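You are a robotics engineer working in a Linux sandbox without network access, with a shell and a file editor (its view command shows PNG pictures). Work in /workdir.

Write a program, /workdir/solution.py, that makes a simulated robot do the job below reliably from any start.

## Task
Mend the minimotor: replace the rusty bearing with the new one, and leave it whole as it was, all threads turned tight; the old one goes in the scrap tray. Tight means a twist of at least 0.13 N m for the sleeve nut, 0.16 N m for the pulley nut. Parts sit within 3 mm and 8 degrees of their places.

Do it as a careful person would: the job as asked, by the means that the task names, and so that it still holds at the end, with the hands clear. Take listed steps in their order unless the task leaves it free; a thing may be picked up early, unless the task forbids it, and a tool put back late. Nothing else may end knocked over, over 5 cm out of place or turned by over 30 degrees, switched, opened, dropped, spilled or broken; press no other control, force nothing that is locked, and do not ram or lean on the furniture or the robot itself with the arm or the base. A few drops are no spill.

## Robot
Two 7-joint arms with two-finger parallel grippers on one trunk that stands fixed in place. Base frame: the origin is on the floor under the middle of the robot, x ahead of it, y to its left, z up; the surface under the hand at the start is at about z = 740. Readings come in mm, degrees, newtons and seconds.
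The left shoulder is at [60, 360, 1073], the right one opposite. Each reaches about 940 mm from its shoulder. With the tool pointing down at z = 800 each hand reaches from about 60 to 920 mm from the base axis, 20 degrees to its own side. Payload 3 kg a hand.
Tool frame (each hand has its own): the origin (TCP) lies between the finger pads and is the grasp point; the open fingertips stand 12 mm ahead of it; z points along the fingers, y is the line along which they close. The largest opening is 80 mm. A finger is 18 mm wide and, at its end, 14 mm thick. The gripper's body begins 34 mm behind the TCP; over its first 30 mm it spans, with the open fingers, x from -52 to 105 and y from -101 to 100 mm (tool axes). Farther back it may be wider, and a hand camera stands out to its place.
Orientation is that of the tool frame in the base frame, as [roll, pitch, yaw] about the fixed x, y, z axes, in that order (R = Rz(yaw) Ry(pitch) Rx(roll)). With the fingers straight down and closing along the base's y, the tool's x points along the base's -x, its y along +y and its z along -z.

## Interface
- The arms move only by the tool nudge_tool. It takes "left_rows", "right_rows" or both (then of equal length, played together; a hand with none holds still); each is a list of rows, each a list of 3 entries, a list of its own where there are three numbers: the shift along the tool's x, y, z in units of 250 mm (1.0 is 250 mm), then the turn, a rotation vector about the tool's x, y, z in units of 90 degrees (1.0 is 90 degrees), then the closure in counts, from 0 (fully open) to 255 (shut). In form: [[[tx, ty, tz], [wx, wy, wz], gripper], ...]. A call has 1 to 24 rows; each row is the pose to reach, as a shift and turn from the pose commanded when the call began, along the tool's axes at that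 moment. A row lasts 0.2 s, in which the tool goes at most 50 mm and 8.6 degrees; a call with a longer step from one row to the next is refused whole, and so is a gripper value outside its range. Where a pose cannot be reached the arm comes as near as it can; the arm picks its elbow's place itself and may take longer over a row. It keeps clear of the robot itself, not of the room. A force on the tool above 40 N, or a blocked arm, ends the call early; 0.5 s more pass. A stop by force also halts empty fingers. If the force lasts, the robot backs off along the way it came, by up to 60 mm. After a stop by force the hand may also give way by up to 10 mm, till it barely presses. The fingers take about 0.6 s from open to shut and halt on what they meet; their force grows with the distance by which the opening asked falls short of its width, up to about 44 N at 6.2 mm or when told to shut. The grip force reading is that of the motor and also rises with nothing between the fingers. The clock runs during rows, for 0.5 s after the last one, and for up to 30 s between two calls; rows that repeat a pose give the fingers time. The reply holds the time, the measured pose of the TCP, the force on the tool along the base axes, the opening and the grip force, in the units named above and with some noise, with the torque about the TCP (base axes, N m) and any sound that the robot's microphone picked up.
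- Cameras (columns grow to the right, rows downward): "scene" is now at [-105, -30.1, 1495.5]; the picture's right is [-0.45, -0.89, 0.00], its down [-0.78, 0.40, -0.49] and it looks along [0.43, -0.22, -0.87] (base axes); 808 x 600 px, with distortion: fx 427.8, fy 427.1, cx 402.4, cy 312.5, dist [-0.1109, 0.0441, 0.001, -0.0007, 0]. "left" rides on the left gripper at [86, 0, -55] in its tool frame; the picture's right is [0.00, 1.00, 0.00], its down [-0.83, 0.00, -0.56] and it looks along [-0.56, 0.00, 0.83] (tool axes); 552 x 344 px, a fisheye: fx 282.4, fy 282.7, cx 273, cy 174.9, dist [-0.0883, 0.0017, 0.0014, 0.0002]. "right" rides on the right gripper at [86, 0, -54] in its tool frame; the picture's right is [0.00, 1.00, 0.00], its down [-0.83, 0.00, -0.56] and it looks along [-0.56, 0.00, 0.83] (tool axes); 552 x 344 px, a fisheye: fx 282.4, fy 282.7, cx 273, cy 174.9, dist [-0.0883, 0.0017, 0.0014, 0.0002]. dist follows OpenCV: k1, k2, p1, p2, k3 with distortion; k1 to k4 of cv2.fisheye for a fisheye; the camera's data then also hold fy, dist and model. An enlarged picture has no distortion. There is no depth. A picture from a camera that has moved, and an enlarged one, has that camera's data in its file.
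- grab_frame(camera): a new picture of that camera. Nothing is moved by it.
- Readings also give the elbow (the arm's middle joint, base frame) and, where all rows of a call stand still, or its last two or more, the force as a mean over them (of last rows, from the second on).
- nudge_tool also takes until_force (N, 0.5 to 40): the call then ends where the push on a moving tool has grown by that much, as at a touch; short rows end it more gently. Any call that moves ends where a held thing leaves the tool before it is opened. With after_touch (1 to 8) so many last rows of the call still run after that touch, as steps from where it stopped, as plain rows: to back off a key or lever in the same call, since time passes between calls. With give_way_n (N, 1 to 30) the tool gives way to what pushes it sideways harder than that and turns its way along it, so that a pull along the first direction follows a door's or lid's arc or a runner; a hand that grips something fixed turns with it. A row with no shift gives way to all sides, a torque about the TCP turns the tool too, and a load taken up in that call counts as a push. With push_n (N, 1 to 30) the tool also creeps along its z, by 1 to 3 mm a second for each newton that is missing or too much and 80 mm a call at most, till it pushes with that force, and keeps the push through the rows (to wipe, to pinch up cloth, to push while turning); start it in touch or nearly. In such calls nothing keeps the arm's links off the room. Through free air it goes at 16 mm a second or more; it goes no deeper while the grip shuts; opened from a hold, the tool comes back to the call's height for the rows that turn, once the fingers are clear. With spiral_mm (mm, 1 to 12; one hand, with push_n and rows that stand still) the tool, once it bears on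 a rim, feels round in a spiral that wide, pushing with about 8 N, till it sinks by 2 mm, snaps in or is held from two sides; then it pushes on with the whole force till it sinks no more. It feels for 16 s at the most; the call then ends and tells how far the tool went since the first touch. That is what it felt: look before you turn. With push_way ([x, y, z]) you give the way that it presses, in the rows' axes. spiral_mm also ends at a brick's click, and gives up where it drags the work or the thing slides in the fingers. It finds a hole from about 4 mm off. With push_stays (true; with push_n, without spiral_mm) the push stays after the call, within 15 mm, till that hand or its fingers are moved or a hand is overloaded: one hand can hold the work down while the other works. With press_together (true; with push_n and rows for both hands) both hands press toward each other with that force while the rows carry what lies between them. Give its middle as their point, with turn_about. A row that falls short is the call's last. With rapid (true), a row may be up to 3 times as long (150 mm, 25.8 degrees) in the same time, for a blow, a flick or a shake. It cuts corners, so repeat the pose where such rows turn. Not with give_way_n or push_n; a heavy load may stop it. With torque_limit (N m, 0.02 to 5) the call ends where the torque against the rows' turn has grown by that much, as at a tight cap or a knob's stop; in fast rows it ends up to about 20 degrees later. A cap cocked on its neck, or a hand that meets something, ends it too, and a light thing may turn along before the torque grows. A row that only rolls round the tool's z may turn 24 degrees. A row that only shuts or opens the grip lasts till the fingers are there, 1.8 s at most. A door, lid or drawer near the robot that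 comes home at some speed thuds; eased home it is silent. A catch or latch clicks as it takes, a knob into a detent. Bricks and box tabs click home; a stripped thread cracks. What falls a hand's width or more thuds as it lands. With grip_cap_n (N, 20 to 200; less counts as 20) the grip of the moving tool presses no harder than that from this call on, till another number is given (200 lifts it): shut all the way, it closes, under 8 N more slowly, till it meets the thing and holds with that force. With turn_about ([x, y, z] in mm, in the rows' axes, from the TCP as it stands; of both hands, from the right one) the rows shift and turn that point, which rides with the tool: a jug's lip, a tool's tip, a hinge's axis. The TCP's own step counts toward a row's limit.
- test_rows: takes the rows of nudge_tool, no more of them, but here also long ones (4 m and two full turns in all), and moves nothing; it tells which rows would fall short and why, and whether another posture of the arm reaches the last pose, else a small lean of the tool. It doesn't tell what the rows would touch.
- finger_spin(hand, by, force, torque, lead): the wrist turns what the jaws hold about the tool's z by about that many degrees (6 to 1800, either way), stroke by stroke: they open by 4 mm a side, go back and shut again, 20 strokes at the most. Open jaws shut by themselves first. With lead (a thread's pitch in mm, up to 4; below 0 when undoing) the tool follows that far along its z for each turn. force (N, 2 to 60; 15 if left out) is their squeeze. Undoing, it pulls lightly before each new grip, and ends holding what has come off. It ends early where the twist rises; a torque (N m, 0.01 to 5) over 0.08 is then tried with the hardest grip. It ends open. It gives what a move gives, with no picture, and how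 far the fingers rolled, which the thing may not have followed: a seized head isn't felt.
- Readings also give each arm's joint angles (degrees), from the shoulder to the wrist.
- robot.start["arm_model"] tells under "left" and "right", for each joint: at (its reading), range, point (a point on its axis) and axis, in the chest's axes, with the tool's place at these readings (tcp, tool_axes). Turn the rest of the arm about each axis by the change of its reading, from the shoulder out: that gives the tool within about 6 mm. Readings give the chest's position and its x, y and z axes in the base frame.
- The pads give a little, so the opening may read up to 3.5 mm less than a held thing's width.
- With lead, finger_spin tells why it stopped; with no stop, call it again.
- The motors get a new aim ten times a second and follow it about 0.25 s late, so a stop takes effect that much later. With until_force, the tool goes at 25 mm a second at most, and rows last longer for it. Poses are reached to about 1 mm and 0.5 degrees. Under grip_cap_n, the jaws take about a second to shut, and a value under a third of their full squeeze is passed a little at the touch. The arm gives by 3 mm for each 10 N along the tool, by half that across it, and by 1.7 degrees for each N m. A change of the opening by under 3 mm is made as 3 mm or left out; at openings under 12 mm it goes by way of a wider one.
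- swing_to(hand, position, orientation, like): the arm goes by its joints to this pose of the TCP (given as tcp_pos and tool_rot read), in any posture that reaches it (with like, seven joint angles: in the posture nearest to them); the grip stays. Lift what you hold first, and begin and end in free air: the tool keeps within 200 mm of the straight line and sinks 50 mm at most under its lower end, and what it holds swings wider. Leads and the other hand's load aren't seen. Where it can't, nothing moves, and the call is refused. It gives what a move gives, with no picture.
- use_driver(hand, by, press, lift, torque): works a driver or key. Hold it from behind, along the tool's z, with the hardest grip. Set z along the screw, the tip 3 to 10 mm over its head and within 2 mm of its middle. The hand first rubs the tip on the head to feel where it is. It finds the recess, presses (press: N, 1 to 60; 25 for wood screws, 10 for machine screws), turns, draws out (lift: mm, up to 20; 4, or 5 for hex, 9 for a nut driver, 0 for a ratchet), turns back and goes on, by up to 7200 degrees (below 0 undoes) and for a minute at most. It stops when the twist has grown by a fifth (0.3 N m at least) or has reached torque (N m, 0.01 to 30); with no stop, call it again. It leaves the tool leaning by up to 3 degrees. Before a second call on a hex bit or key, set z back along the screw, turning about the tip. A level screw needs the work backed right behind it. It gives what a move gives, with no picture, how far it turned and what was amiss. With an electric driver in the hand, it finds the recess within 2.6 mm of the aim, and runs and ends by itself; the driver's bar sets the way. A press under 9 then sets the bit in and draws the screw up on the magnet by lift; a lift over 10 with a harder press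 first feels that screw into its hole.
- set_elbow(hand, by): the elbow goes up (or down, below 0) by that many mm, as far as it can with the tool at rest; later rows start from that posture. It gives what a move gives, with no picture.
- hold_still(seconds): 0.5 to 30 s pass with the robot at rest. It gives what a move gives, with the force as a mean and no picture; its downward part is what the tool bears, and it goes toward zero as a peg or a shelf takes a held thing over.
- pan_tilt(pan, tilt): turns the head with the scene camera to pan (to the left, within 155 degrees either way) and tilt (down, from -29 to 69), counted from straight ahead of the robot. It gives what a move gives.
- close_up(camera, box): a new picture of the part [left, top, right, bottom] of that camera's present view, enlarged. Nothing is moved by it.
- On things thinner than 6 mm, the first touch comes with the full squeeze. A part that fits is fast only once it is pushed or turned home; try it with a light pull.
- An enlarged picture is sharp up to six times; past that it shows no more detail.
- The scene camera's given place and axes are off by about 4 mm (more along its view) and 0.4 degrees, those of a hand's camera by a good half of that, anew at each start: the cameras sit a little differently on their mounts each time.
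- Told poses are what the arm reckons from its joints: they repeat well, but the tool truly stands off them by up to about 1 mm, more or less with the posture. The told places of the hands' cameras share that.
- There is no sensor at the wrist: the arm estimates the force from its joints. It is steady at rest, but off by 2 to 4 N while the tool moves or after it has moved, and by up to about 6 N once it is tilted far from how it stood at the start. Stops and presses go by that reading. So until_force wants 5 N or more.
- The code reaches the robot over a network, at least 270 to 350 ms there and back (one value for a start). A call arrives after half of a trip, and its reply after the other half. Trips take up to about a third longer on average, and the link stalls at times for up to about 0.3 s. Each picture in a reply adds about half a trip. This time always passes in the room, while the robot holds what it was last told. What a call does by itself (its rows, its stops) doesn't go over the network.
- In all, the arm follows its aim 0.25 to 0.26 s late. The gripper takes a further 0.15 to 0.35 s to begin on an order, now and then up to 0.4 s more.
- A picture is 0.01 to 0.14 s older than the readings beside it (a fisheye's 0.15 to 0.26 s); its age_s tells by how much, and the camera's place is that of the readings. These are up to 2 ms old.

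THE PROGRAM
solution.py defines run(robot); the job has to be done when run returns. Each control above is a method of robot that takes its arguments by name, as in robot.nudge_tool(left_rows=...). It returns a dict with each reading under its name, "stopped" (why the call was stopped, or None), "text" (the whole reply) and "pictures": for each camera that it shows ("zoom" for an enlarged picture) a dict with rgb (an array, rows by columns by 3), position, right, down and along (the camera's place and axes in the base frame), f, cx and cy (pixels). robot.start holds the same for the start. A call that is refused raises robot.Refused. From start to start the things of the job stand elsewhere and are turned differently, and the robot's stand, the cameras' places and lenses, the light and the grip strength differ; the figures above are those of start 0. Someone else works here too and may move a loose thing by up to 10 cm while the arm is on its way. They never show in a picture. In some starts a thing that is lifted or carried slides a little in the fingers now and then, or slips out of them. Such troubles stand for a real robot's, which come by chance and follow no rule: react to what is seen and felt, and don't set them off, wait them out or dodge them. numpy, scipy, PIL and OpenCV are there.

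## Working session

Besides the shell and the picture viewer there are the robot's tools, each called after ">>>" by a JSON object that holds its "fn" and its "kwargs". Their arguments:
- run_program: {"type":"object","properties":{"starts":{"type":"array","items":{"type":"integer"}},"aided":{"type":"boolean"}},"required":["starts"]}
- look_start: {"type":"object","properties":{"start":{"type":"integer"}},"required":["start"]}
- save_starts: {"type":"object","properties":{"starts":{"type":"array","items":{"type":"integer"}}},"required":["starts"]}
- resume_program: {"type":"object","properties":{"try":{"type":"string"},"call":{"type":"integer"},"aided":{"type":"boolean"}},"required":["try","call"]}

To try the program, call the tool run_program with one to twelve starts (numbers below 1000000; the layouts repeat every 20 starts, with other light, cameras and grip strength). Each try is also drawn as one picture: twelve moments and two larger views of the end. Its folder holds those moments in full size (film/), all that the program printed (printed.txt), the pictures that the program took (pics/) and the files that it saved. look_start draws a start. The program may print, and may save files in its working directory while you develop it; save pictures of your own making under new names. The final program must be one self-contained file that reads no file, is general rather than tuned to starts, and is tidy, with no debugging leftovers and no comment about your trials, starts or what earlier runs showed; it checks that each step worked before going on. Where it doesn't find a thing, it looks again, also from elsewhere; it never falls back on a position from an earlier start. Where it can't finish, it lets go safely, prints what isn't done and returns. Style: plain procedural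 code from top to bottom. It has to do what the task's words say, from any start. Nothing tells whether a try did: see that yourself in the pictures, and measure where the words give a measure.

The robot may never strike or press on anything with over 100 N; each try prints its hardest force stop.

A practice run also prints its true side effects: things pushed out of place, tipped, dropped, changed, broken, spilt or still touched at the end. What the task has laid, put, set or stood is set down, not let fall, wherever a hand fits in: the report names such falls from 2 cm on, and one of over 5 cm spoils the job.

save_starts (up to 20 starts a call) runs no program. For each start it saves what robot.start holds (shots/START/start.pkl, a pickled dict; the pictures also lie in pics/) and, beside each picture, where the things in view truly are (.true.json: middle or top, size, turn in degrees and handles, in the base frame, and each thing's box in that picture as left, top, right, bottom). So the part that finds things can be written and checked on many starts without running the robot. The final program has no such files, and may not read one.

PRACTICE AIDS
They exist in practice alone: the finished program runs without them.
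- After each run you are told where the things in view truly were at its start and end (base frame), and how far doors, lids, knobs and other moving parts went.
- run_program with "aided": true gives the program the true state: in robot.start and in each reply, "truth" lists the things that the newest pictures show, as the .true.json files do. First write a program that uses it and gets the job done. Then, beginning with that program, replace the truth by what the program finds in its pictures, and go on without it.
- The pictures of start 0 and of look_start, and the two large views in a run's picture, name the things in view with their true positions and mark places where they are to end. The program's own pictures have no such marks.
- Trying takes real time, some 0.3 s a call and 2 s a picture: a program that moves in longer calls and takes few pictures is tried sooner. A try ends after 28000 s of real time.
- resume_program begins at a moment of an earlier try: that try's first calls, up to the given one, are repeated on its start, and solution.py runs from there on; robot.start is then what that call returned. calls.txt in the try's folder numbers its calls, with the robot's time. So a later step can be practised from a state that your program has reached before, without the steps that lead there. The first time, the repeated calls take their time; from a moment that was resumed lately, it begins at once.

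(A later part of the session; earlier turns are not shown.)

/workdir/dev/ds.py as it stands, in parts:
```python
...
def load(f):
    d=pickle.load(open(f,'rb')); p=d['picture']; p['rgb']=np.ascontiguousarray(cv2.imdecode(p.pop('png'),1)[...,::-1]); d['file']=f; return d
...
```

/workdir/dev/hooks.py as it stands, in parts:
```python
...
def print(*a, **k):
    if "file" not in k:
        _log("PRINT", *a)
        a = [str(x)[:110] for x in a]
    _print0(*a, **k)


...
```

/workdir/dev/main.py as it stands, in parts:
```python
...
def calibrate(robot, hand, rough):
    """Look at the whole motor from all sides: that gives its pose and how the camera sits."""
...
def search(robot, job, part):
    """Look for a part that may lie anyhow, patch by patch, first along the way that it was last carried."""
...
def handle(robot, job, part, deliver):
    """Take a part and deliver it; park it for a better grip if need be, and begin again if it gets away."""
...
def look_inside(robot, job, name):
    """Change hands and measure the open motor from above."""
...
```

```bash
cd /workdir; cat > solution.py <<'EOF'
import pickle
def run(robot):
    out=[]
    for pan,tilt in ((-45,0),(-45,30),(45,10)):
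        robot.pan_tilt(pan=pan,tilt=tilt)
        out.append(robot.grab_frame(camera="scene")["pictures"]["scene"])
    pickle.dump(out,open("room.pkl","wb"))
EOF
python3 - <<'EOF'
import pickle,glob
for s in range(20):
    import json
    try:
        f=glob.glob(f'/workdir/shots/{s}/pics/*scene.true.json') or glob.glob(f'/workdir/shots/{s}/*scene.true.json')
        t=json.load(open(f[0]))
        t=t if isinstance(t,list) else t.get('things',t)
        print(s,[(x['name'],x.get('centre')) for x in t if 'minimotor' in x['name'] and 'board' not in x['name']][:1], [x['name'] for x in t][:0])
    except Exception as e: print(s,e)
EOF
```

```text
0 [('minimotor leaflet', [742.0, -201.0, 873.0])] []
1 [('minimotor leaflet', [799.0, -124.0, 873.0])] []
2 [('minimotor body', [517.0, -5.0, 846.0])] []
3 [('minimotor body', [467.0, 95.0, 846.0])] []
4 [] []
5 [('minimotor body', [567.0, 95.0, 846.0])] []
6 [('minimotor body', [567.0, 145.0, 846.0])] []
7 [('minimotor leaflet', [743.0, 28.0, 873.0])] []
8 [('minimotor body', [467.0, -5.0, 846.0])] []
9 [('minimotor body', [517.0, 195.0, 846.0])] []
10 [('minimotor body', [467.0, 195.0, 846.0])] []
11 [('minimotor leaflet', [722.0, -2.0, 873.0])] []
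12 [('minimotor body', [467.0, 45.0, 846.0])] []
13 [('minimotor body', [467.0, 195.0, 846.0])] []
14 [('minimotor leaflet', [735.0, -84.0, 873.0])] []
15 [('minimotor leaflet', [730.0, -145.0, 873.0])] []
16 [('minimotor leaflet', [717.0, -24.0, 873.0])] []
17 [] []
18 [('minimotor body', [517.0, -5.0, 846.0])] []
19 [('minimotor leaflet', [703.0, -164.0, 873.0])] []
```

>>> {"fn": "run_program", "kwargs": {"starts": [13,11], "aided": true}}

```text
start 13: the program ran to its end; ended at 8 s after 6 calls; force stops 0; side effects: none; picture: runs/033_start13/film.png
truly, at the start (base frame, mm): end shield middle [455.0, 195.0, 871.0], turned -90.0 degrees; drive pulley middle [455.0, 195.0, 911.0], turned -90.0 degrees; new bearing middle [528.0, 94.0, 763.0], turned -155.0 degrees; sleeve nut middle [455.0, 240.0, 885.0], turned -90.0 degrees; sleeve nut middle [455.0, 150.0, 885.0], turned -90.0 degrees; pulley nut middle [455.0, 195.0, 931.0], turned -90.0 degrees; rebuild scrap top [450.0, -60.0, 761.0], turned -90.0 degrees; minimotor body middle [467.0, 195.0, 846.0], turned -90.0 degrees; scrap tray middle [450.0, -60.0, 768.0], turned -90.0 degrees; minimotor leaflet middle [751.0, 8.0, 873.0], turned -97.0 degrees; bearing kit board middle [445.0, 195.0, 763.0], turned -90.0 degrees
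truly, at the end (base frame, mm): end shield middle [455.0, 195.0, 871.0], turned -90.0 degrees; drive pulley middle [455.0, 195.0, 911.0], turned -90.0 degrees; new bearing middle [528.0, 94.0, 763.0], turned -155.0 degrees; sleeve nut middle [455.0, 240.0, 885.0], turned -90.0 degrees; sleeve nut middle [455.0, 150.0, 885.0], turned -90.0 degrees; pulley nut middle [455.0, 195.0, 931.0], turned -90.0 degrees; rebuild scrap top [450.0, -60.0, 761.0], turned -90.0 degrees; minimotor body middle [467.0, 195.0, 846.0], turned -90.0 degrees; scrap tray middle [450.0, -60.0, 768.0], turned -90.0 degrees; minimotor leaflet middle [751.0, 8.0, 873.0], turned -97.0 degrees; bearing kit board middle [445.0, 195.0, 763.0], turned -90.0 degrees

start 11: the program ran to its end; ended at 7 s after 6 calls; force stops 0; side effects: none; picture: runs/033_start11/film.png
truly, at the start (base frame, mm): end shield middle [455.0, 95.0, 871.0], turned -90.0 degrees; drive pulley middle [455.0, 95.0, 911.0], turned -90.0 degrees; new bearing middle [490.0, -10.0, 763.0], turned -172.0 degrees; sleeve nut middle [455.0, 140.0, 885.0], turned -90.0 degrees; sleeve nut middle [455.0, 50.0, 885.0], turned -90.0 degrees; pulley nut middle [455.0, 95.0, 931.0], turned -90.0 degrees; rebuild scrap top [404.0, -118.0, 761.0], turned 121.0 degrees; minimotor leaflet middle [722.0, -2.0, 873.0], turned -90.0 degrees; minimotor body middle [467.0, 95.0, 846.0], turned -90.0 degrees
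truly, at the end (base frame, mm): end shield middle [455.0, 95.0, 871.0], turned -90.0 degrees; drive pulley middle [455.0, 95.0, 911.0], turned -90.0 degrees; new bearing middle [490.0, -10.0, 763.0], turned -172.0 degrees; sleeve nut middle [455.0, 140.0, 885.0], turned -90.0 degrees; sleeve nut middle [455.0, 50.0, 885.0], turned -90.0 degrees; pulley nut middle [455.0, 95.0, 931.0], turned -90.0 degrees; rebuild scrap top [404.0, -118.0, 761.0], turned 121.0 degrees; minimotor leaflet middle [722.0, -2.0, 873.0], turned -90.0 degrees; minimotor body middle [467.0, 95.0, 846.0], turned -90.0 degrees
```

```bash
cd /workdir; python3 - <<'EOF'
import pickle,cv2,numpy as np
ims=[]
for s in (13,11):
    o=pickle.load(open(f'runs/033_start{s}/room.pkl','rb'))
    ims.append(np.hstack([p['rgb'][...,::-1] for p in o]))
    for p in o: print(np.round(p['position']),p['along'])
im=np.vstack(ims); im=cv2.resize(im,None,fx=.75,fy=.75,interpolation=cv2.INTER_AREA); cv2.imwrite('view/a.png',im)
EOF
```

```text
[-100.  -64. 1588.] [ 0.7066 -0.7076  0.001 ]
[ -99.  -65. 1539.] [ 0.6119 -0.6129 -0.4999]
[ -98.   67. 1572.] [ 0.6952  0.6972 -0.175 ]
[ -99.  -64. 1588.] [ 7.082e-01 -7.060e-01 -3.000e-04]
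[ -99.  -65. 1539.] [ 0.6132 -0.6113 -0.5003]
[ -97.   66. 1572.] [ 0.6976  0.6952 -0.1733]
```

View /workdir/view/a.png

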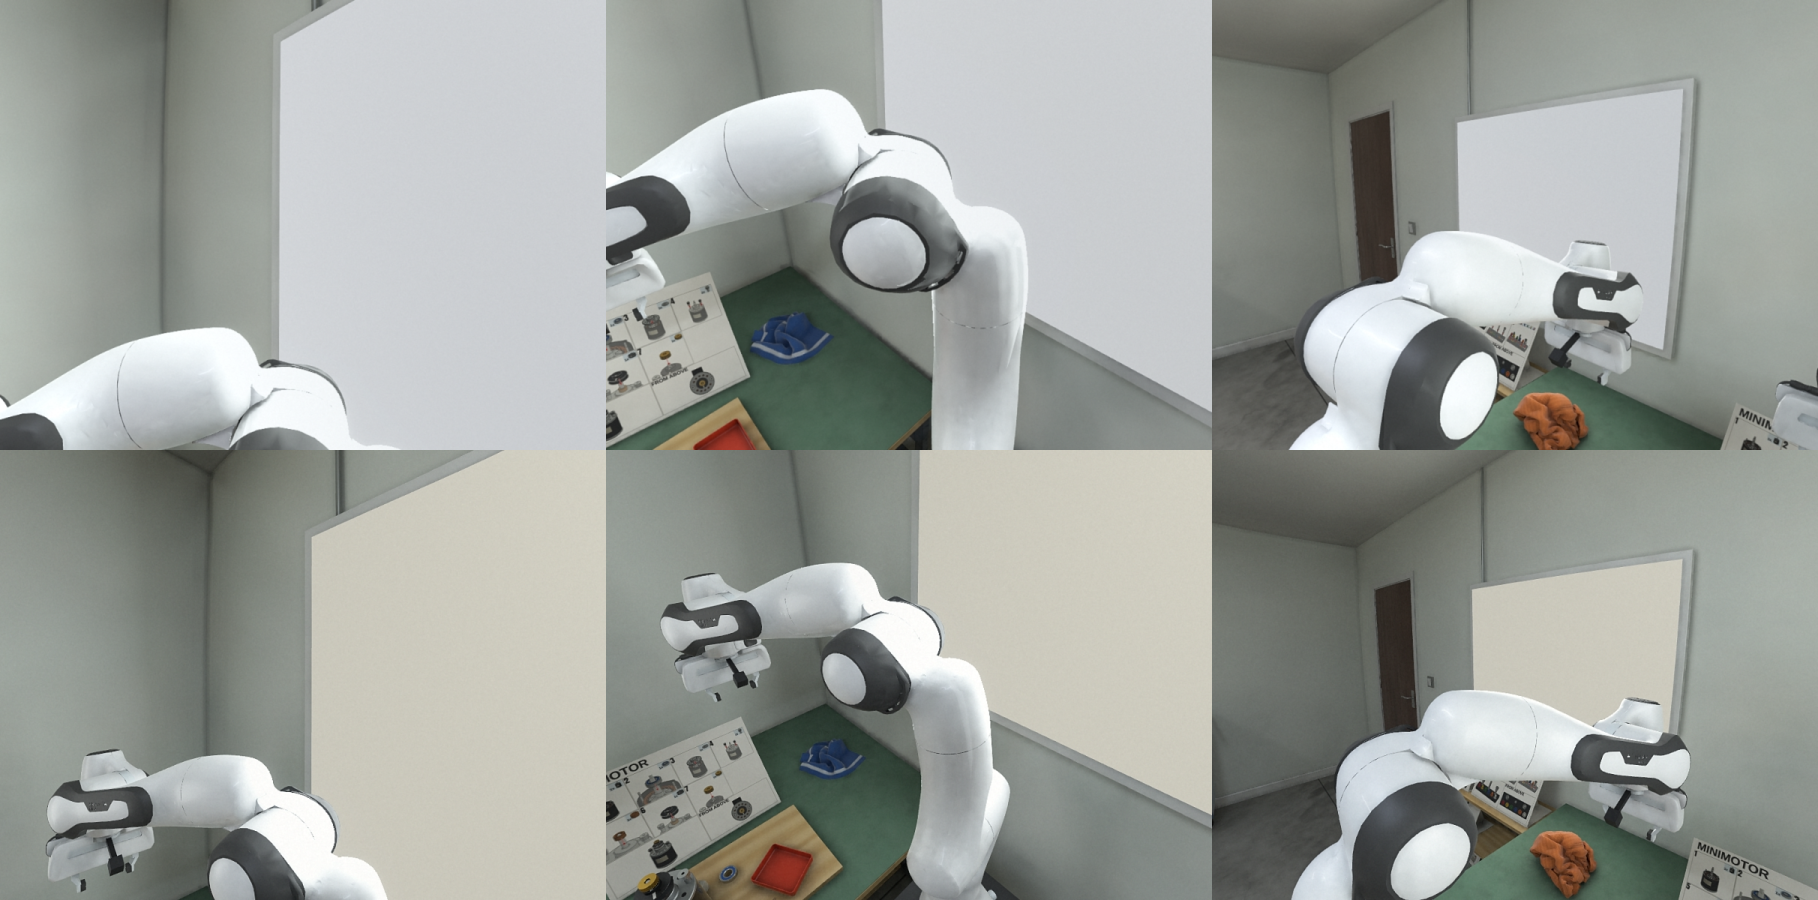

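```bash
cd /workdir; cat > /tmp/elb.py <<'EOF'
import re,glob,sys,numpy as np
from scipy.spatial.transform import Rotation as R
rows=[]
for f in sorted(glob.glob('runs/03[12]_start*/log.txt')):
    my=None;step='';mins={}
    for l in open(f):
        m=re.search(r'< survey \(\[\s*([-\d.]+)\s+([-\d.]+)',l)
        if m and my is None: mx,my=float(m[1]),float(m[2])
        m=re.search(r'> (handle.*|calibrate.*|look_inside.*|withdraw)',l)
        if m: step=m[1][:22]
        m=re.search(r'^\s*(\d+).*\. r \d+r .*?\[([-\d., ]+)\] \[([-\d., ]+)\] F .* J \[([^]]*)\] E \[([^]]*)\]',l)
        if m and my is not None:
            t,r,J,E=[np.array(eval('['+m[i]+']'),float) for i in (2,3,4,5)]
            z=R.from_euler('xyz',r,degrees=True).as_matrix()[:,2]
            w=t-300*z
            rows.append(np.r_[my,t,w,J,E])
            k=step
            if k not in mins or E[1]<mins[k][0]: mins[k]=(E[1],int(m[1]))
    if my is not None: print(f[5:16],round(mx),round(my),{k[:14]:(round(v[0]-my),v[1]) for k,v in mins.items()})
np.save('/tmp/elb.npy',np.array(rows))
EOF
python3 /tmp/elb.py
```

```text
031_start11 444 91 {'calibrate righ': (-401, 22), 'look_inside ri': (-395, 723), 'handle rusty b': (-456, 777), 'handle new bea': (-465, 850), 'look_inside le': (-408, 909)}
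031_start12 461 50 {'calibrate righ': (-356, 16), 'look_inside ri': (-366, 801), 'handle rusty b': (-439, 830), 'handle new bea': (-412, 862), 'look_inside le': (-372, 891)}
031_start13 461 190 {'calibrate righ': (-536, 22), 'look_inside ri': (-440, 996), 'handle rusty b': (-511, 1010)}
031_start15 444 41 {'calibrate righ': (-351, 22), 'look_inside ri': (-357, 428), 'handle rusty b': (-614, 525), 'handle new bea': (-619, 534), 'look_inside le': (-607, 536), 'withdraw': (-615, 538)}
031_start16 444 108 {'calibrate righ': (-420, 22), 'withdraw': (-422, 161)}
031_start17 452 91 {'calibrate righ': (-413, 23), 'look_inside ri': (-388, 373), 'handle rusty b': (-505, 476), 'handle new bea': (-449, 520), 'look_inside le': (-273, 561)}
031_start18 502 0 {'calibrate righ': (-313, 22), 'look_inside ri': (-331, 433), 'handle rusty b': (-382, 484), 'handle new bea': (-367, 522), 'look_inside le': (-366, 547)}
031_start20 436 -8 {'calibrate righ': (-307, 16), 'look_inside ri': (-317, 589), 'handle rusty b': (-388, 649), 'handle new bea': (-377, 700), 'withdraw': (-341, 715)}
032_start25 552 91 {'calibrate righ': (-408, 22), 'look_inside ri': (-389, 254), 'handle rusty b': (-425, 269), 'handle new bea': (-464, 324), 'look_inside le': (-397, 340), 'withdraw': (-398, 572)}
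032_start26 543 140 {'calibrate righ': (-466, 23), 'look_inside ri': (-414, 212), 'handle rusty b': (-468, 227), 'handle new bea': (-484, 270), 'look_inside le': (-468, 302), 'withdraw': (-468, 534)}
032_start27 452 140 {'calibrate righ': (-460, 22), 'look_inside ri': (-426, 211), 'handle rusty b': (-502, 237), 'handle new bea': (-460, 242), 'look_inside le': (-450, 279), 'withdraw': (-450, 512)}
032_start28 452 0 {'calibrate righ': (-318, 17), 'look_inside ri': (-320, 212), 'handle rusty b': (-353, 245), 'handle new bea': (-442, 271), 'look_inside le': (-401, 296), 'withdraw': (-399, 638)}
032_start29 494 182 {'calibrate righ': (-523, 22), 'look_inside ri': (-429, 211), 'handle rusty b': (-519, 231), 'handle new bea': (-512, 237), 'look_inside le': (-510, 273), 'withdraw': (-510, 513)}
032_start30 461 198 {'calibrate righ': (-552, 22), 'look_inside ri': (-445, 211), 'handle rusty b': (-469, 235), 'handle new bea': (-506, 261), 'look_inside le': (-537, 309), 'withdraw': (-538, 549)}
032_start31 461 83 {'calibrate righ': (-398, 22), 'look_inside ri': (-386, 211), 'handle rusty b': (-598, 367), 'withdraw': (-607, 369)}
032_start32 452 42 {'calibrate righ': (-358, 23), 'look_inside ri': (-356, 213), 'handle rusty b': (-418, 228), 'handle new bea': (-418, 264), 'look_inside le': (-364, 307), 'withdraw': (-338, 540)}
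032_start33 452 182 {'calibrate righ': (-522, 22), 'look_inside ri': (-435, 212), 'handle rusty b': (-475, 259), 'handle new bea': (-573, 306), 'withdraw': (-429, 308)}
032_start34 452 74 {'calibrate righ': (-390, 23), 'withdraw': (-390, 415)}
032_start35 461 42 {'calibrate righ': (-348, 16), 'look_inside ri': (-360, 212), 'handle rusty b': (-428, 228), 'handle new bea': (-434, 294), 'look_inside le': (-532, 314), 'withdraw': (-528, 801)}
032_start36 452 91 {'calibrate righ': (-419, 23), 'look_inside ri': (-385, 213), 'handle rusty b': (-445, 230), 'handle new bea': (-429, 252), 'look_inside le': (-440, 282), 'withdraw': (-440, 641)}
```

```bash
cd /workdir; grep -n "STOP.*blocked" runs/032_start31/log.txt | cut -c1-60; n=$(grep "STOP.*blocked" runs/032_start31/log.txt | head -1 | awk '{print $1}'); python3 dev/lg.py 032_start31 $((n-22)) $n 2 | grep -v "test every" | sed -e 's/F \[[^]]*\] M \[[^]]*\]//' | cut -c1-200
```

```text
518: 367  717.1     . r 14r  [297.3, -113.9, 985.6] [179.8, 
525: 369  719.8     . r 8r  [296.5, -113.8, 1003.4] [179.8, 
345 693.7 . test right hand would fall short: row 5, 6, 7, 8 (row 5: the arm is stretched; short by 45.0 mm and 6.0 degrees; no clear posture reaches the last pose from here)
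346 693.7 . test right hand would fall short: row 4, 5, 6, 7, 8 (row 4: the arm is stretched; short by 13.0 mm and 2.0 degrees; no clear posture reaches the last pose from here)
347 693.7 . test right hand would fall short: row 4, 5, 6, 7, 8 (row 4: the arm is stretched; short by 22.0 mm and 5.0 degrees; no clear posture reaches the last pose from here)
348 693.7 . test right hand would fall short: row 6 (row 6: the arm is stretched; short by 48.0 mm and 284.0 degrees; another posture of the arm reaches the last pose)
349 693.7 . test right hand would fall short: row 4, 5, 6, 7, 8 (row 4: the arm is stretched; short by 27.0 mm and 7.0 degrees; no clear posture reaches the last pose from here)
350 693.7 . test right hand would fall short: row 6 (row 6: the arm is stretched; short by 48.0 mm and 296.0 degrees; another posture of the arm reaches the last pose)
351 693.7 . test right hand would fall short: row 4, 5, 6, 7, 8 (row 4: the arm is stretched; short by 32.0 mm and 8.0 degrees; no clear posture reaches the last pose from here)
352 693.7 . test right hand would fall short: row 6 (row 6: the arm is stretched; short by 50.0 mm and 308.0 degrees; another posture of the arm reaches the last pose)
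353 693.7 . test right hand would fall short: row 7 (row 7: the arm is stretched; short by 53.0 mm and 314.0 degrees; another posture of the arm reaches the last pose)
354 693.7 . test right hand would fall short: row 4, 5, 6, 7, 8 (row 4: the arm is stretched; short by 34.0 mm and 10.0 degrees; no clear posture reaches the last pose from here
355 693.7 . test right hand would fall short: row 7 (row 7: the arm is stretched; short by 56.0 mm and 328.0 degrees; another posture of the arm reaches the last pose)
356 693.7 . test right hand would fall short: row 4, 5, 6, 7, 8 (row 4: the arm is stretched; short by 14.0 mm and 6.0 degrees; no clear posture reaches the last pose from here;
357 693.7 . test right hand would fall short: row 4, 5, 6, 7, 8 (row 4: the arm is stretched; short by 34.0 mm and 11.0 degrees; no clear posture reaches the last pose from here
358 693.7 . test right hand would fall short: row 4, 5, 6, 7, 8 (row 4: the arm is stretched; short by 25.0 mm and 10.0 degrees; no clear posture reaches the last pose from here
359 693.7 . test right hand would fall short: row 4, 5, 6, 7, 8 (row 4: the arm is stretched; short by 30.0 mm and 12.0 degrees; no clear posture reaches the last pose from here
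361 705.2 . r 7r [624.1, -154.4, 986.7] [-179.8, -34.1, 90.1]  w 80.0 g 0.1 j7 85.2 J [-39, 20, 55, 120, 25, 42, 85] E [223, -404, 1352]
362 705.2 view m070 slant 0 rel [170.41 -209.67 0.] []
364 711.1 . r 17r [297.6, 286.0, 985.4] [-179.9, -34.0, 149.6]  w 80.0 g 0.0 j7 94.0 J [19, 43, 54, 95, 1, 54, 94] E [274, -215, 1273]
365 711.1 view m071 slant 0 rel [-190.41 209.63 0.] []
367 717.1 . r 14r [297.3, -113.9, 985.6] [179.8, -33.7, 150.5]  w 80.0 g 0.0 j7 69.4 J [-90, 37, 121, 155, 1, 59, 69] E [129, -515, 1352] STOP r14 the arm was blocked (forearm on something outside)
367 717.1 ! search Trouble the right hand was stopped on its way
367 717.1 ! handle Trouble the right hand was stopped on its way
367 717.1 PRINT Stopped: the right hand was stopped on its way. Not done: scrap the rusty bearing, press on the new bearing, look at the new bearing, put back the end shield, put back the right sleeve
367 717.1 > withdraw
```

```bash
cd /workdir; grep "\. r " runs/032_start30/log.txt | sed -e 's/F \[[^]]*\] M \[[^]]*\]//' -e 's/w [0-9.]* g [-0-9.]* j7 [-0-9.]*//' -e 's/{[^}]*}//' | awk 'NR<16 || NR%3==0' | cut -c1-150
```

```text
   4    8.3   . r 9r  [460.2, 198.3, 1047.1] [-179.9, -0.1, -145.8]   J [44, 26, 13, 86, -6, 68, 24] E [200, -199, 1320]  
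   6   12.3   . r 10r  [454.3, 196.5, 987.2] [180.0, -0.2, 149.9]   J [52, 28, 4, 92, -2, 60, 86] E [192, -184, 1314]  
   8   15.9   . r 10r  [453.1, 195.7, 986.7] [-180.0, 0.0, -145.3]   J [43, 28, 14, 92, -7, 60, 24] E [207, -195, 1314]  
  10   19.4   . r 10r  [453.1, 195.9, 987.1] [-179.7, -0.1, -80.1]   J [35, 30, 24, 92, -14, 61, -37] E [222, -206, 1311]  
  12   23.0   . r 10r  [453.7, 196.0, 986.7] [-180.0, 0.3, -15.3]   J [26, 32, 35, 92, -20, 62, -99] E [242, -217, 1304]  
  14   26.4   . r 10r  [453.5, 195.5, 986.8] [179.9, -0.3, 49.6]   J [20, 35, 43, 92, -26, 63, -160] E [258, -229, 1297]  
  16   30.2   . r 11r  [423.4, 132.8, 997.1] [-179.9, -0.2, -25.2]   J [21, 18, 35, 110, -13, 56, -93] E [195, -257, 1352]  
  18   33.1   . r 7r  [516.6, 225.5, 997.1] [179.9, -0.1, -65.3]   J [36, 42, 24, 70, -17, 71, -55] E [258, -175, 1255]  
  20   35.4   . r 4r  [453.1, 195.4, 1046.7] [179.9, 0.2, -65.3]   J [32, 27, 28, 88, -13, 68, -52] E [216, -216, 1321]  
  22   40.1 . r 16r  [429.3, -282.4, 1117.7] [180.0, 0.1, 179.8]   J [3, -33, 8, 143, 4, 69, 8] E [-42, -354, 1383]  
 211  520.7   . r 16r  [453.2, 195.8, 986.0] [-179.7, -41.8, 119.9]   J [21, 27, 30, 105, 39, 45, 80] E [240, -247, 1321]  
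 212  522.1   . r 2r  [454.6, 196.1, 966.5] [-179.8, -41.8, 119.9]   J [21, 29, 30, 105, 39, 43, 79] E [247, -243, 1314]  
 214  524.3       . r 1r  [454.6, 196.1, 966.5] [-179.8, -41.8, 119.9]   J [21, 29, 30, 105, 39, 43, 79] E [247, -243, 1314]  
 215  525.8       . r 3r  [454.3, 196.2, 916.8] [179.9, -42.1, 119.7]   J [22, 34, 30, 105, 40, 39, 75] E [265, -234, 1294]  
 217  527.7     . r 2r  [453.7, 196.5, 907.1] [179.9, -42.1, 119.7]   J [22, 35, 30, 105, 40, 38, 74] E [268, -232, 1290]  
 220  534.4     . r 5r  [453.4, 196.0, 888.2] [179.9, -42.1, 119.8]   J [22, 37, 30, 105, 41, 36, 73] E [275, -228, 1281]  ['heard: pop']
 227  544.6     . r 20r  [459.7, -51.6, 961.4] [179.9, -42.4, -89.9]   J [14, 23, 38, 110, -37, 91, -23] E [227, -266, 1337]  
 235  553.2     . r 2r  [449.7, -59.8, 960.5] [-179.5, -42.0, -90.4]   J [13, 21, 38, 113, -36, 89, -23] E [217, -271, 1345]  
 247  563.0       . r 2r  [449.5, -59.8, 790.7] [-179.7, -42.3, -90.1]   J [18, 41, 32, 112, -48, 78, -11] E [294, -240, 1267]  
 250  569.3       . r 4r  [448.8, -60.8, 812.8] [-179.7, -42.8, -90.0]   J [17, 38, 32, 112, -46, 80, -13] E [285, -244, 1280]  
 255  575.4     . r 1r  [449.2, -22.2, 987.0] [-179.9, -34.0, -90.3]   J [12, 19, 41, 110, -32, 86, -25] E [208, -274, 1351]  
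 264  585.9       . r 1r  [477.3, -36.5, 987.1] [-179.8, -6.1, -90.2]   J [-1, 6, 41, 126, -10, 54, -44] E [154, -308, 1381]  
 268  594.9     . r 2r  [471.9, 42.2, 799.6] [179.9, -19.9, 120.1]   J [15, 34, 26, 123, 13, 24, 85] E [279, -264, 1295]  
 271  601.7     . r 5r  [471.9, 42.5, 779.4] [179.7, -20.2, 120.2]   J [15, 36, 26, 122, 13, 22, 84] E [290, -260, 1283]  
 277  610.2       . r 8r  [349.4, 58.9, 987.2] [-180.0, -20.4, 135.0]   J [12, -1, 38, 133, 28, 49, 76] E [110, -297, 1390]  
 282  618.8       . r 12r  [349.8, 58.8, 774.7] [-179.9, -21.1, 134.9]   J [18, 32, 32, 134, 16, 18, 76] E [262, -246, 1303]  
 288  625.5       . r 7r  [350.3, 59.8, 986.8] [-179.9, -21.1, 135.0]   J [10, 0, 40, 133, 29, 49, 76] E [112, -297, 1389]  
 292  631.6     . r 2r  [349.0, 58.2, 798.8] [-179.9, -42.2, 150.1]   J [11, 35, 34, 126, 32, 43, 45] E [284, -270, 1293]  
 295  638.4     . r 5r  [348.8, 58.4, 779.5] [-179.7, -41.9, 149.8]   J [12, 38, 33, 125, 31, 42, 45] E [293, -264, 1281]  
 298  645.6     . r 10r  [452.8, 196.4, 969.9] [179.6, -41.6, 120.1]   J [19, 29, 33, 106, 37, 42, 80] E [249, -248, 1315]  
 303  654.0       . r 16r  [453.7, 196.2, 883.5] [179.9, -43.0, 119.6]   J [18, 39, 35, 106, 38, 34, 74] E [286, -237, 1274] STOP stopped in row 15 (r
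 306  661.9     . r 4r  [453.2, 195.6, 913.1] [-179.8, -43.3, 119.4]   J [17, 36, 35, 106, 38, 37, 76] E [275, -243, 1289]  
 549 1200.6   . r 2r  [430.0, -286.0, 1117.3] [-179.8, -0.1, -179.8]   J [-2, -33, 12, 143, 6, 70, 5] E [-43, -340, 1382]  
```

```bash
cd /workdir; grep -l "\. swing" runs/03*/log.txt; grep -h "\. swing" runs/03*/log.txt | cut -c1-330 | head -5; python3 dev/story.py 032_start35 130 480 | cut -c1-220 | head -120
```

```text
runs/032_start28/log.txt
runs/032_start31/log.txt
runs/032_start35/log.txt
 270  577.7       . swing {'hand': 'right', 'position': [297.18730311274834, -217.46175449830253, 1057.0], 'orientation': [-180.0, -5.999999999999996, -120.00000000000001], 'like': [31.00385761608557, 0.0, 0.0, 130.0, 0.0, 60.0, -28.99614238391443]} -> [297.1, -217.5, 1057.1] [180.0, -6.1, -119.8] [34, -48, -1, 161, -4, 72, -26]
 370  724.4     . swing {'hand': 'right', 'position': [430.0, -385.78845342000824, 1117.0], 'orientation': [180.0, 0.0, 180.0], 'like': [-3.9869834334004786, 0.0, 0.0, 130.0, 0.0, 60.0, -3.9869834334004786]} -> [430.2, -386.2, 1116.9] [-180.0, -0.2, -179.9] [-4, -33, 0, 144, 0, 70, -4] 
 561  935.1         . swing {'hand': 'left', 'position': [337.6026910926511, 340.1502501653554, 1057.0], 'orientation': [180.0, 38.0, 105.01092077128152], 'like': [4.089926211379254, 0.0, 0.0, 130.0, 0.0, 60.0, -70.89915301733922]} -> [337.8, 340.1, 1057.3] [-179.9, 37.9, 105.1] [-24, -53, 4, 168, 43, 75, -112] 
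 638 1112.0         . swing {'hand': 'left', 'position': [425.58870517292587, 249.20861243114453, 1057.0], 'orientation': [-179.99999999999997, 0.0, 150.01092077128155], 'like': [16.85939371042382, 0.0, 0.0, 130.0, 0.0, 60.0, -13.129685518294643]} -> [425.8, 249.0, 1056.4] [180.0, -0.2, 149.9] [16, -28, 0, 149, 0, 59, -13] 
143 down -30,205,36,-30,0 | 153 grip 0,-45,148,-30,0 w19 | unscrew | 177 down -35,145,35,-30,0 | 187 grip 0,0,130,60,42 w50 | m034 sight met 0.32 | 199 down 55,150,31,59,42 | 214 grip -0,0,125,-60,42 w39 | 227 down -1,-2
```

```bash
cd /workdir; python3 dev/lg.py 032_start35 160 212 1 | cut -c1-210; python3 dev/lg.py 032_start35 300 400 0 | cut -c1-210
```

```text
160 369.7 . l 5r [456.4 -0.9 904.8] [-180.0 0.0 29.9] F [-1.4 0.1 -1.9] M [-0.07] w 28.9 g 0.0
161 377.3 . l 24r [456.3 -0.6 905.0] [179.8 0.1 29.6] F [-0.3 -1.6 -0.3] M [0.0] w 28.9 g 0.0
162 384.8 . l 24r [455.8 -1.8 905.5] [179.6 0.0 29.7] F [-1.4 -0.4 -2.6] M [0.07] w 28.9 g 0.1
163 392.2 . l 24r [456.0 -1.3 905.5] [179.9 0.0 29.6] F [-1.0 1.5 0.1] M [0.01] w 28.9 g 0.1
164 399.9 . l 24r [456.1 -1.3 906.6] [-179.9 0.2 29.7] F [-1.6 0.4 -2.3] M [0.0] w 28.9 g 0.3
165 407.6 . l 24r [456.0 -0.8 907.5] [179.9 0.2 30.0] F [-0.5 0.4 0.1] M [0.02] w 28.9 g 0.0
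166 415.0 . l 24r [456.4 -0.7 907.0] [-179.9 0.0 29.4] F [-1.8 -1.2 -1.8] M [-0.08] w 28.9 g 0.0
167 422.3 . l 24r [456.1 -1.2 907.4] [180.0 -0.2 29.9] F [-1.5 -0.2 -0.1] M [-0.05] w 28.9 g 0.1
168 430.1 . l 24r [456.1 -1.8 908.9] [180.0 0.0 29.6] F [-2.1 -0.7 -0.7] M [-0.08] w 28.9 g 0.1
169 437.4 . l 24r [455.7 -2.0 909.3] [180.0 -0.2 29.5] F [-1.1 -0.6 -2.5] M [-0.01] w 28.9 g 0.2
170 441.4 . l 12r [456.0 -1.9 908.8] [179.9 0.0 29.5] F [-1.8 -2.0 -1.7] M [0.0] w 28.9 g 0.1
171 443.4 . l 5r [456.0 -0.8 909.7] [-179.9 0.3 150.8] F [-1.4 0.1 -2.1] M [-0.15] w 28.9 g 0.1
172 444.6 . l 2r [455.8 -1.9 909.2] [179.7 -0.1 149.2] F [-1.2 0.8 -1.7] M [-0.05] w 28.9 g 0.0
173 446.1 . l 1r [455.9 -1.9 909.4] [179.7 -0.1 149.2] F [-1.1 0.9 -1.8] M [-0.03] w 18.9 g 38.3
174 448.1 . l 6r {uf: 6} [456.4 -2.2 916.1] [-179.6 -0.2 149.7] F [-1.6 0.9 -3.8] M [-0.05] w 18.9 g 37.8
175 449.6 . l 3r {uf: 15} [456.8 -1.6 924.4] [-179.6 -0.2 149.7] F [-1.5 -0.2 -3.5] M [-0.05] w 18.9 g 38.1
175 449.6 > park right sleeve nut
177 449.6 > set_down right sleeve nut [420.82 189.1 792.38 -29.99 0.1]
178 452.1 . l 4r [456.6 -1.8 979.8] [179.7 0.0 149.7] F [-1.4 -0.9 -2.9] M [-0.03] w 18.9 g 38.2
179 455.1 . l 11r [419.5 189.3 978.9] [-179.9 -0.3 150.0] F [-0.3 -1.0 -2.0] M [0.09] w 18.9 g 38.1
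180 458.0 . l 10r [421.7 188.7 808.5] [179.9 -0.1 150.1] F [-1.4 0.4 0.5] M [-0.04] w 18.9 g 37.4
181 458.0 m032 measure_grip met 0.81 pose [422.26 188.73 772.68 0.91 0.9 -95.85] off [0.64 -0.09 -0.45 0. 0.8 24.05]
183 460.2 . l 2r [420.8 189.3 805.1] [180.0 0.6 150.1] F [-1.8 -0.1 0.9] M [0.06] w 18.9 g 37.7
184 463.6 . l 12r {uf: 6} [420.4 189.7 792.8] [180.0 0.6 150.1] F [-1.5 -0.8 0.9] M [0.04] w 18.9 g 37.5 STOP r12 touch
185 465.1 . l 1r [420.5 189.7 792.7] [180.0 0.6 150.1] F [-1.3 -0.7 1.2] M [0.05] w 28.9 g 0.1
186 466.8 . l 4r [420.3 189.5 827.5] [180.0 0.6 150.1] F [-0.9 -1.7 -0.8] M [-0.06] w 28.9 g 0.1
187 466.8 m033 sight met 0.68 pose [421.43 189.35 756.93 0.92 0. 141.27] off [0.31 0.02 -0.07 0. 0. 141.27]
187 466.8 ===== 6 take off the end shield
187 466.8 > take end shield
187 466.8 > choose_grip end shield
188 469.0 . l 1r [420.3 189.6 827.5] [180.0 0.6 150.1] F [-0.9 -1.7 -0.9] M [-0.07] w 59.9 g 0.1
189 471.1 . l 6r [420.2 190.0 987.2] [180.0 0.6 150.1] F [-1.9 -0.4 -1.0] M [-0.11] w 59.9 g 0.0
190 474.7 . l 14r [456.2 44.5 987.1] [179.6 -42.0 -119.5] F [-2.6 0.7 0.1] M [0.09] w 59.9 g 0.1
191 476.2 . l 3r [455.5 44.0 921.3] [-179.6 -42.1 -120.3] F [-0.6 0.1 -0.4] M [0.03] w 59.9 g 0.1
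192 476.2 m034 sight met 0.32 pose [456.58 43.31 854.93 0.01 0. 165.74] off [0.84 -0.85 -0.1 0. 0. 165.74]
192 476.2 m035 with_turn met 0.56 pose [456.67 43.4 854.84 0.53 0. 159.01] off [0.09 0.08 -0.19 0.52 0. 159.01]
193 478.4 . l 3r [457.0 42.9 911.9] [-179.6 -42.1 -120.3] F [-0.7 -0.4 1.0] M [-0.04] w 59.9 g 0.1
194 481.2 . l 10r {uf: 8} [457.2 43.0 886.1] [179.8 -42.0 -119.9] F [-1.8 0.7 0.4] M [0.16] w 59.9 g 0.1
195 483.2 . l 1r [456.0 43.9 885.9] [179.5 -42.0 -119.9] F [-5.7 3.6 1.5] M [-0.05] w 49.6 g 37.6
196 485.1 . l 5r {uf: 30} [455.9 43.9 890.7] [179.9 -41.7 -120.1] F [-3.8 1.7 -5.5] M [0.03] w 49.6 g 37.9
197 488.4 . l 12r {uf: 15} [456.6 43.4 943.3] [-179.9 -41.7 -120.3] F [-2.3 0.3 -4.7] M [0.02] w 49.6 g 37.8
197 488.4 > park end shield
199 488.4 > set_down end shield [510.76 194.26 788.05 59.25 42.]
200 490.7 . l 3r [456.6 43.6 975.5] [-179.9 -41.7 -120.2] F [-2.7 -0.1 -3.5] M [0.09] w 49.6 g 38.0
201 493.6 . l 10r [510.6 193.9 974.7] [179.6 -42.1 -120.5] F [-2.5 -1.2 -2.8] M [0.16] w 49.6 g 38.3
202 496.4 . l 10r [511.5 193.7 803.2] [-179.8 -42.3 -120.8] F [-2.9 2.0 -1.9] M [0.34] w 49.6 g 37.9
203 496.4 m036 measure_grip met 0.63 pose [512.41 192.85 772.32 0.16 0.56 116.53] off [0.98 -0.59 0.17 0.07 0.23 30.88]
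205 498.8 . l 2r [509.5 194.5 799.9] [179.8 -41.9 -120.6] F [-2.4 1.3 -2.2] M [0.2] w 49.6 g 37.9
206 502.0 . l 12r {uf: 6} [509.9 194.7 787.9] [179.8 -41.9 -120.6] F [-0.9 1.1 -1.5] M [0.14] w 49.6 g 37.8
207 503.5 . l 1r [510.0 194.7 787.9] [179.8 -41.9 -120.6] F [-0.8 1.0 1.0] M [0.13] w 60.7 g 0.0
208 505.3 . l 4r [510.1 195.1 822.9] [-179.3 -42.0 -121.2] F [-0.9 -0.2 -1.8] M [0.13] w 60.7 g 0.1
209 505.3 m037 sight met 0.47 pose [511.17 194.05 756.78 0.1 0. 57.32] off [0.44 -0.07 -0.22 0. 0. 57.32]
209 505.3 m038 with_turn met 0.69 pose [511.18 194.01 756.7 0.12 0. 62.6] off [0.01 -0.04 -0.3 0.03 0. 62.6]
209 505.3 ===== 7 look at the rusty bearing
209 505.3 > look_inside right
210 508.0 . l 6r [509.4 194.7 987.2] [179.8 -41.9 -120.5] F [-2.8 0.2 0.7] M [0.19] w 60.7 g 0.1
211 511.3 . l 12r [430.2 525.2 1116.7] [180.0 0.2 -179.9] F [-1.8 -2.0 -0.7] M [-0.03] w 60.7 g 0.1
212 515.3 . r 16r [454.0 44.5 986.7] [-179.8 -42.0 120.1] F [-0.4 -2.9 0.0] M [-0.07] w 79.9 g 0.1
304 646.3 m052 measure_grip met 0.64 pose [455.23 43.99 952.08 -108.28 0.32 127.65] off [-0.17 -0.68 -0.22 -0. 0.11 208.12]
306 648.5 m053 measure_grip met 0.54 pose [454.7 44.72 902.93 -108.18 0.76 -15.26] off [-0.48 0.5 0.05 0. 0.43 12.16]
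308 654.9 . r 17r {uf: 6} [455.2 44.9 883.7] [179.9 -42.0 120.6] F [-0.6 -2.9 1.3] M [-0.04] w 39.2 g 38.0 STOP r17 touch
309 658.6 . r 24r {uf: 26} [455.3 44.6 882.0] [179.7 -42.3 120.9] F [0.3 -2.7 0.4] M [-0.04] w 39.2 g 38.0 STOP r14 touch
312 661.7 m054 sight met 0.52 pose [454.92 44.63 865.14 0.38 0. -14.3] off [0.26 0.07 0.06 0. 0. -14.3]
312 661.7 ===== 10 look at the new bearing
317 673.5 m055 sight_motor met 0.63 pose [456.41 43.88 757.03 0.51 0. 10.83] off [0.67 -0.29 -0. 0.49 0. 10.83]
317 673.5 ===== 11 put back the end shield
322 680.0 m056 sight met 0.54 pose [511.02 193.99 756.54 0.12 0. 58.97] off [-0.15 -0.02 -0.16 -0. 0. -3.63]
322 680.0 m057 with_turn met 0.70 pose [511.04 193.96 756.49 0.13 0. 61.73] off [0.01 -0.03 -0.21 0.01 0. -0.88]
330 695.3 m058 measure_grip met 0.49 pose [458.4 43.46 952.39 0.64 0.24 163.45] off [1.32 -0.38 0.49 -0.06 0.14 102.85]
330 695.3 m059 measure_grip met 0.49 pose [458.39 43.45 952.4 0.64 0.24 167.25] off [1.31 -0.39 0.51 -0.06 0.14 106.65]
332 697.9 m060 measure_grip met 0.53 pose [456.92 44.22 925.08 0.64 0.23 166.85] off [-0.27 -0.01 0.2 0.07 0.01 332.93]
335 708.2 . l 13r {uf: 6} [455.2 44.0 886.0] [179.9 -42.1 -119.4] F [-2.0 -0.3 -2.7] M [-0.03] w 49.6 g 38.3 STOP r13 touch
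338 711.2 m061 sight met 0.36 pose [456.65 44.33 855.05 0.51 0. -145.17] off [0.36 0.56 0.03 -0. 0. -145.17]
338 711.2 m062 with_turn met 0.55 pose [456.42 44.07 854.72 0.72 0. 98.65] off [-0.23 -0.26 -0.31 0.21 0. 98.65]
338 711.2 ===== 12 put back the right sleeve nut
344 720.9 m063 sight met 0.02 pose [425.24 184.39 757. 0.92 0. -128.54] off [3.81 -4.96 -0. -0. 0. -128.54]
349 727.7 view m064 slant 0 rel [-35.24 145.13 0.] []
352 731.7 view m065 slant 28 rel [-29.66 209.03 10.56] []
352 731.7 SIGHTING s065 right sleeve nut credit 0.00 pose [425.7 248.85 757. 0. 0. 0.] middle [425.7 248.85 773.]
355 735.6 view m066 slant 28 rel [26.12 85.05 3.55] []
355 735.6 SIGHTING s066 right sleeve nut credit 0.38 pose [470.43 143.05 762.39 -45.09 79. -44.98] middle [481.54 131.95 765.45]
361 749.8 . l 18r {uf: 6} [481.9 131.5 791.8] [-180.0 38.3 89.8] F [-1.0 1.3 0.1] M [0.03] w 0.0 g 29.2 STOP r13 touch
369 764.8 view m067 slant 0 rel [16.66 121.23 0.] []
372 768.9 view m068 slant 28 rel [-34.97 212.34 4.34] []
372 768.9 SIGHTING s068 right sleeve nut credit 0.00 pose [425.53 248.78 757. 0. 0. 0.] middle [425.53 248.78 773.]
375 773.4 view m069 slant 28 rel [41.24 45.51 -0.08] []
375 773.4 SIGHTING s069 right sleeve nut credit 0.00 pose [496.81 91.82 757. -0. 0. 0.] middle [496.81 91.82 773.]
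378 779.0 view m070 slant 28 rel [-44.75 41.4 4.31] []
378 779.0 SIGHTING s070 right sleeve nut credit 0.00 pose [408.83 83.82 757. 0. 0. 0.] middle [408.83 83.82 773.]
381 784.0 view m071 slant 28 rel [19.82 90.58 4.01] []
381 784.0 SIGHTING s071 right sleeve nut credit 0.48 pose [465.63 147.03 761.55 131.08 79.09 -45.59] middle [476.63 135.81 764.58]
387 797.9 . l 18r {uf: 6} [477.1 132.3 791.6] [-180.0 25.0 90.0] F [-0.7 -0.6 0.8] M [-0.06] w 0.0 g 29.5 STOP r14 touch
394 811.8 view m072 slant 0 rel [11.46 122.23 0.] []
397 815.9 view m073 slant 28 rel [-34.57 212.22 4.76] []
397 815.9 SIGHTING s073 right sleeve nut credit 0.00 pose [425.56 248.8 757. 0. 0. 0.] middle [425.56 248.8 773.]
400 819.5 view m074 slant 28 rel [17.84 100.94 -2.53] []
400 819.5 SIGHTING s074 right sleeve nut credit 0.49 pose [459.89 154.01 762.26 133.63 79.49 -43.29] middle [471.34 143.22 765.18]
```

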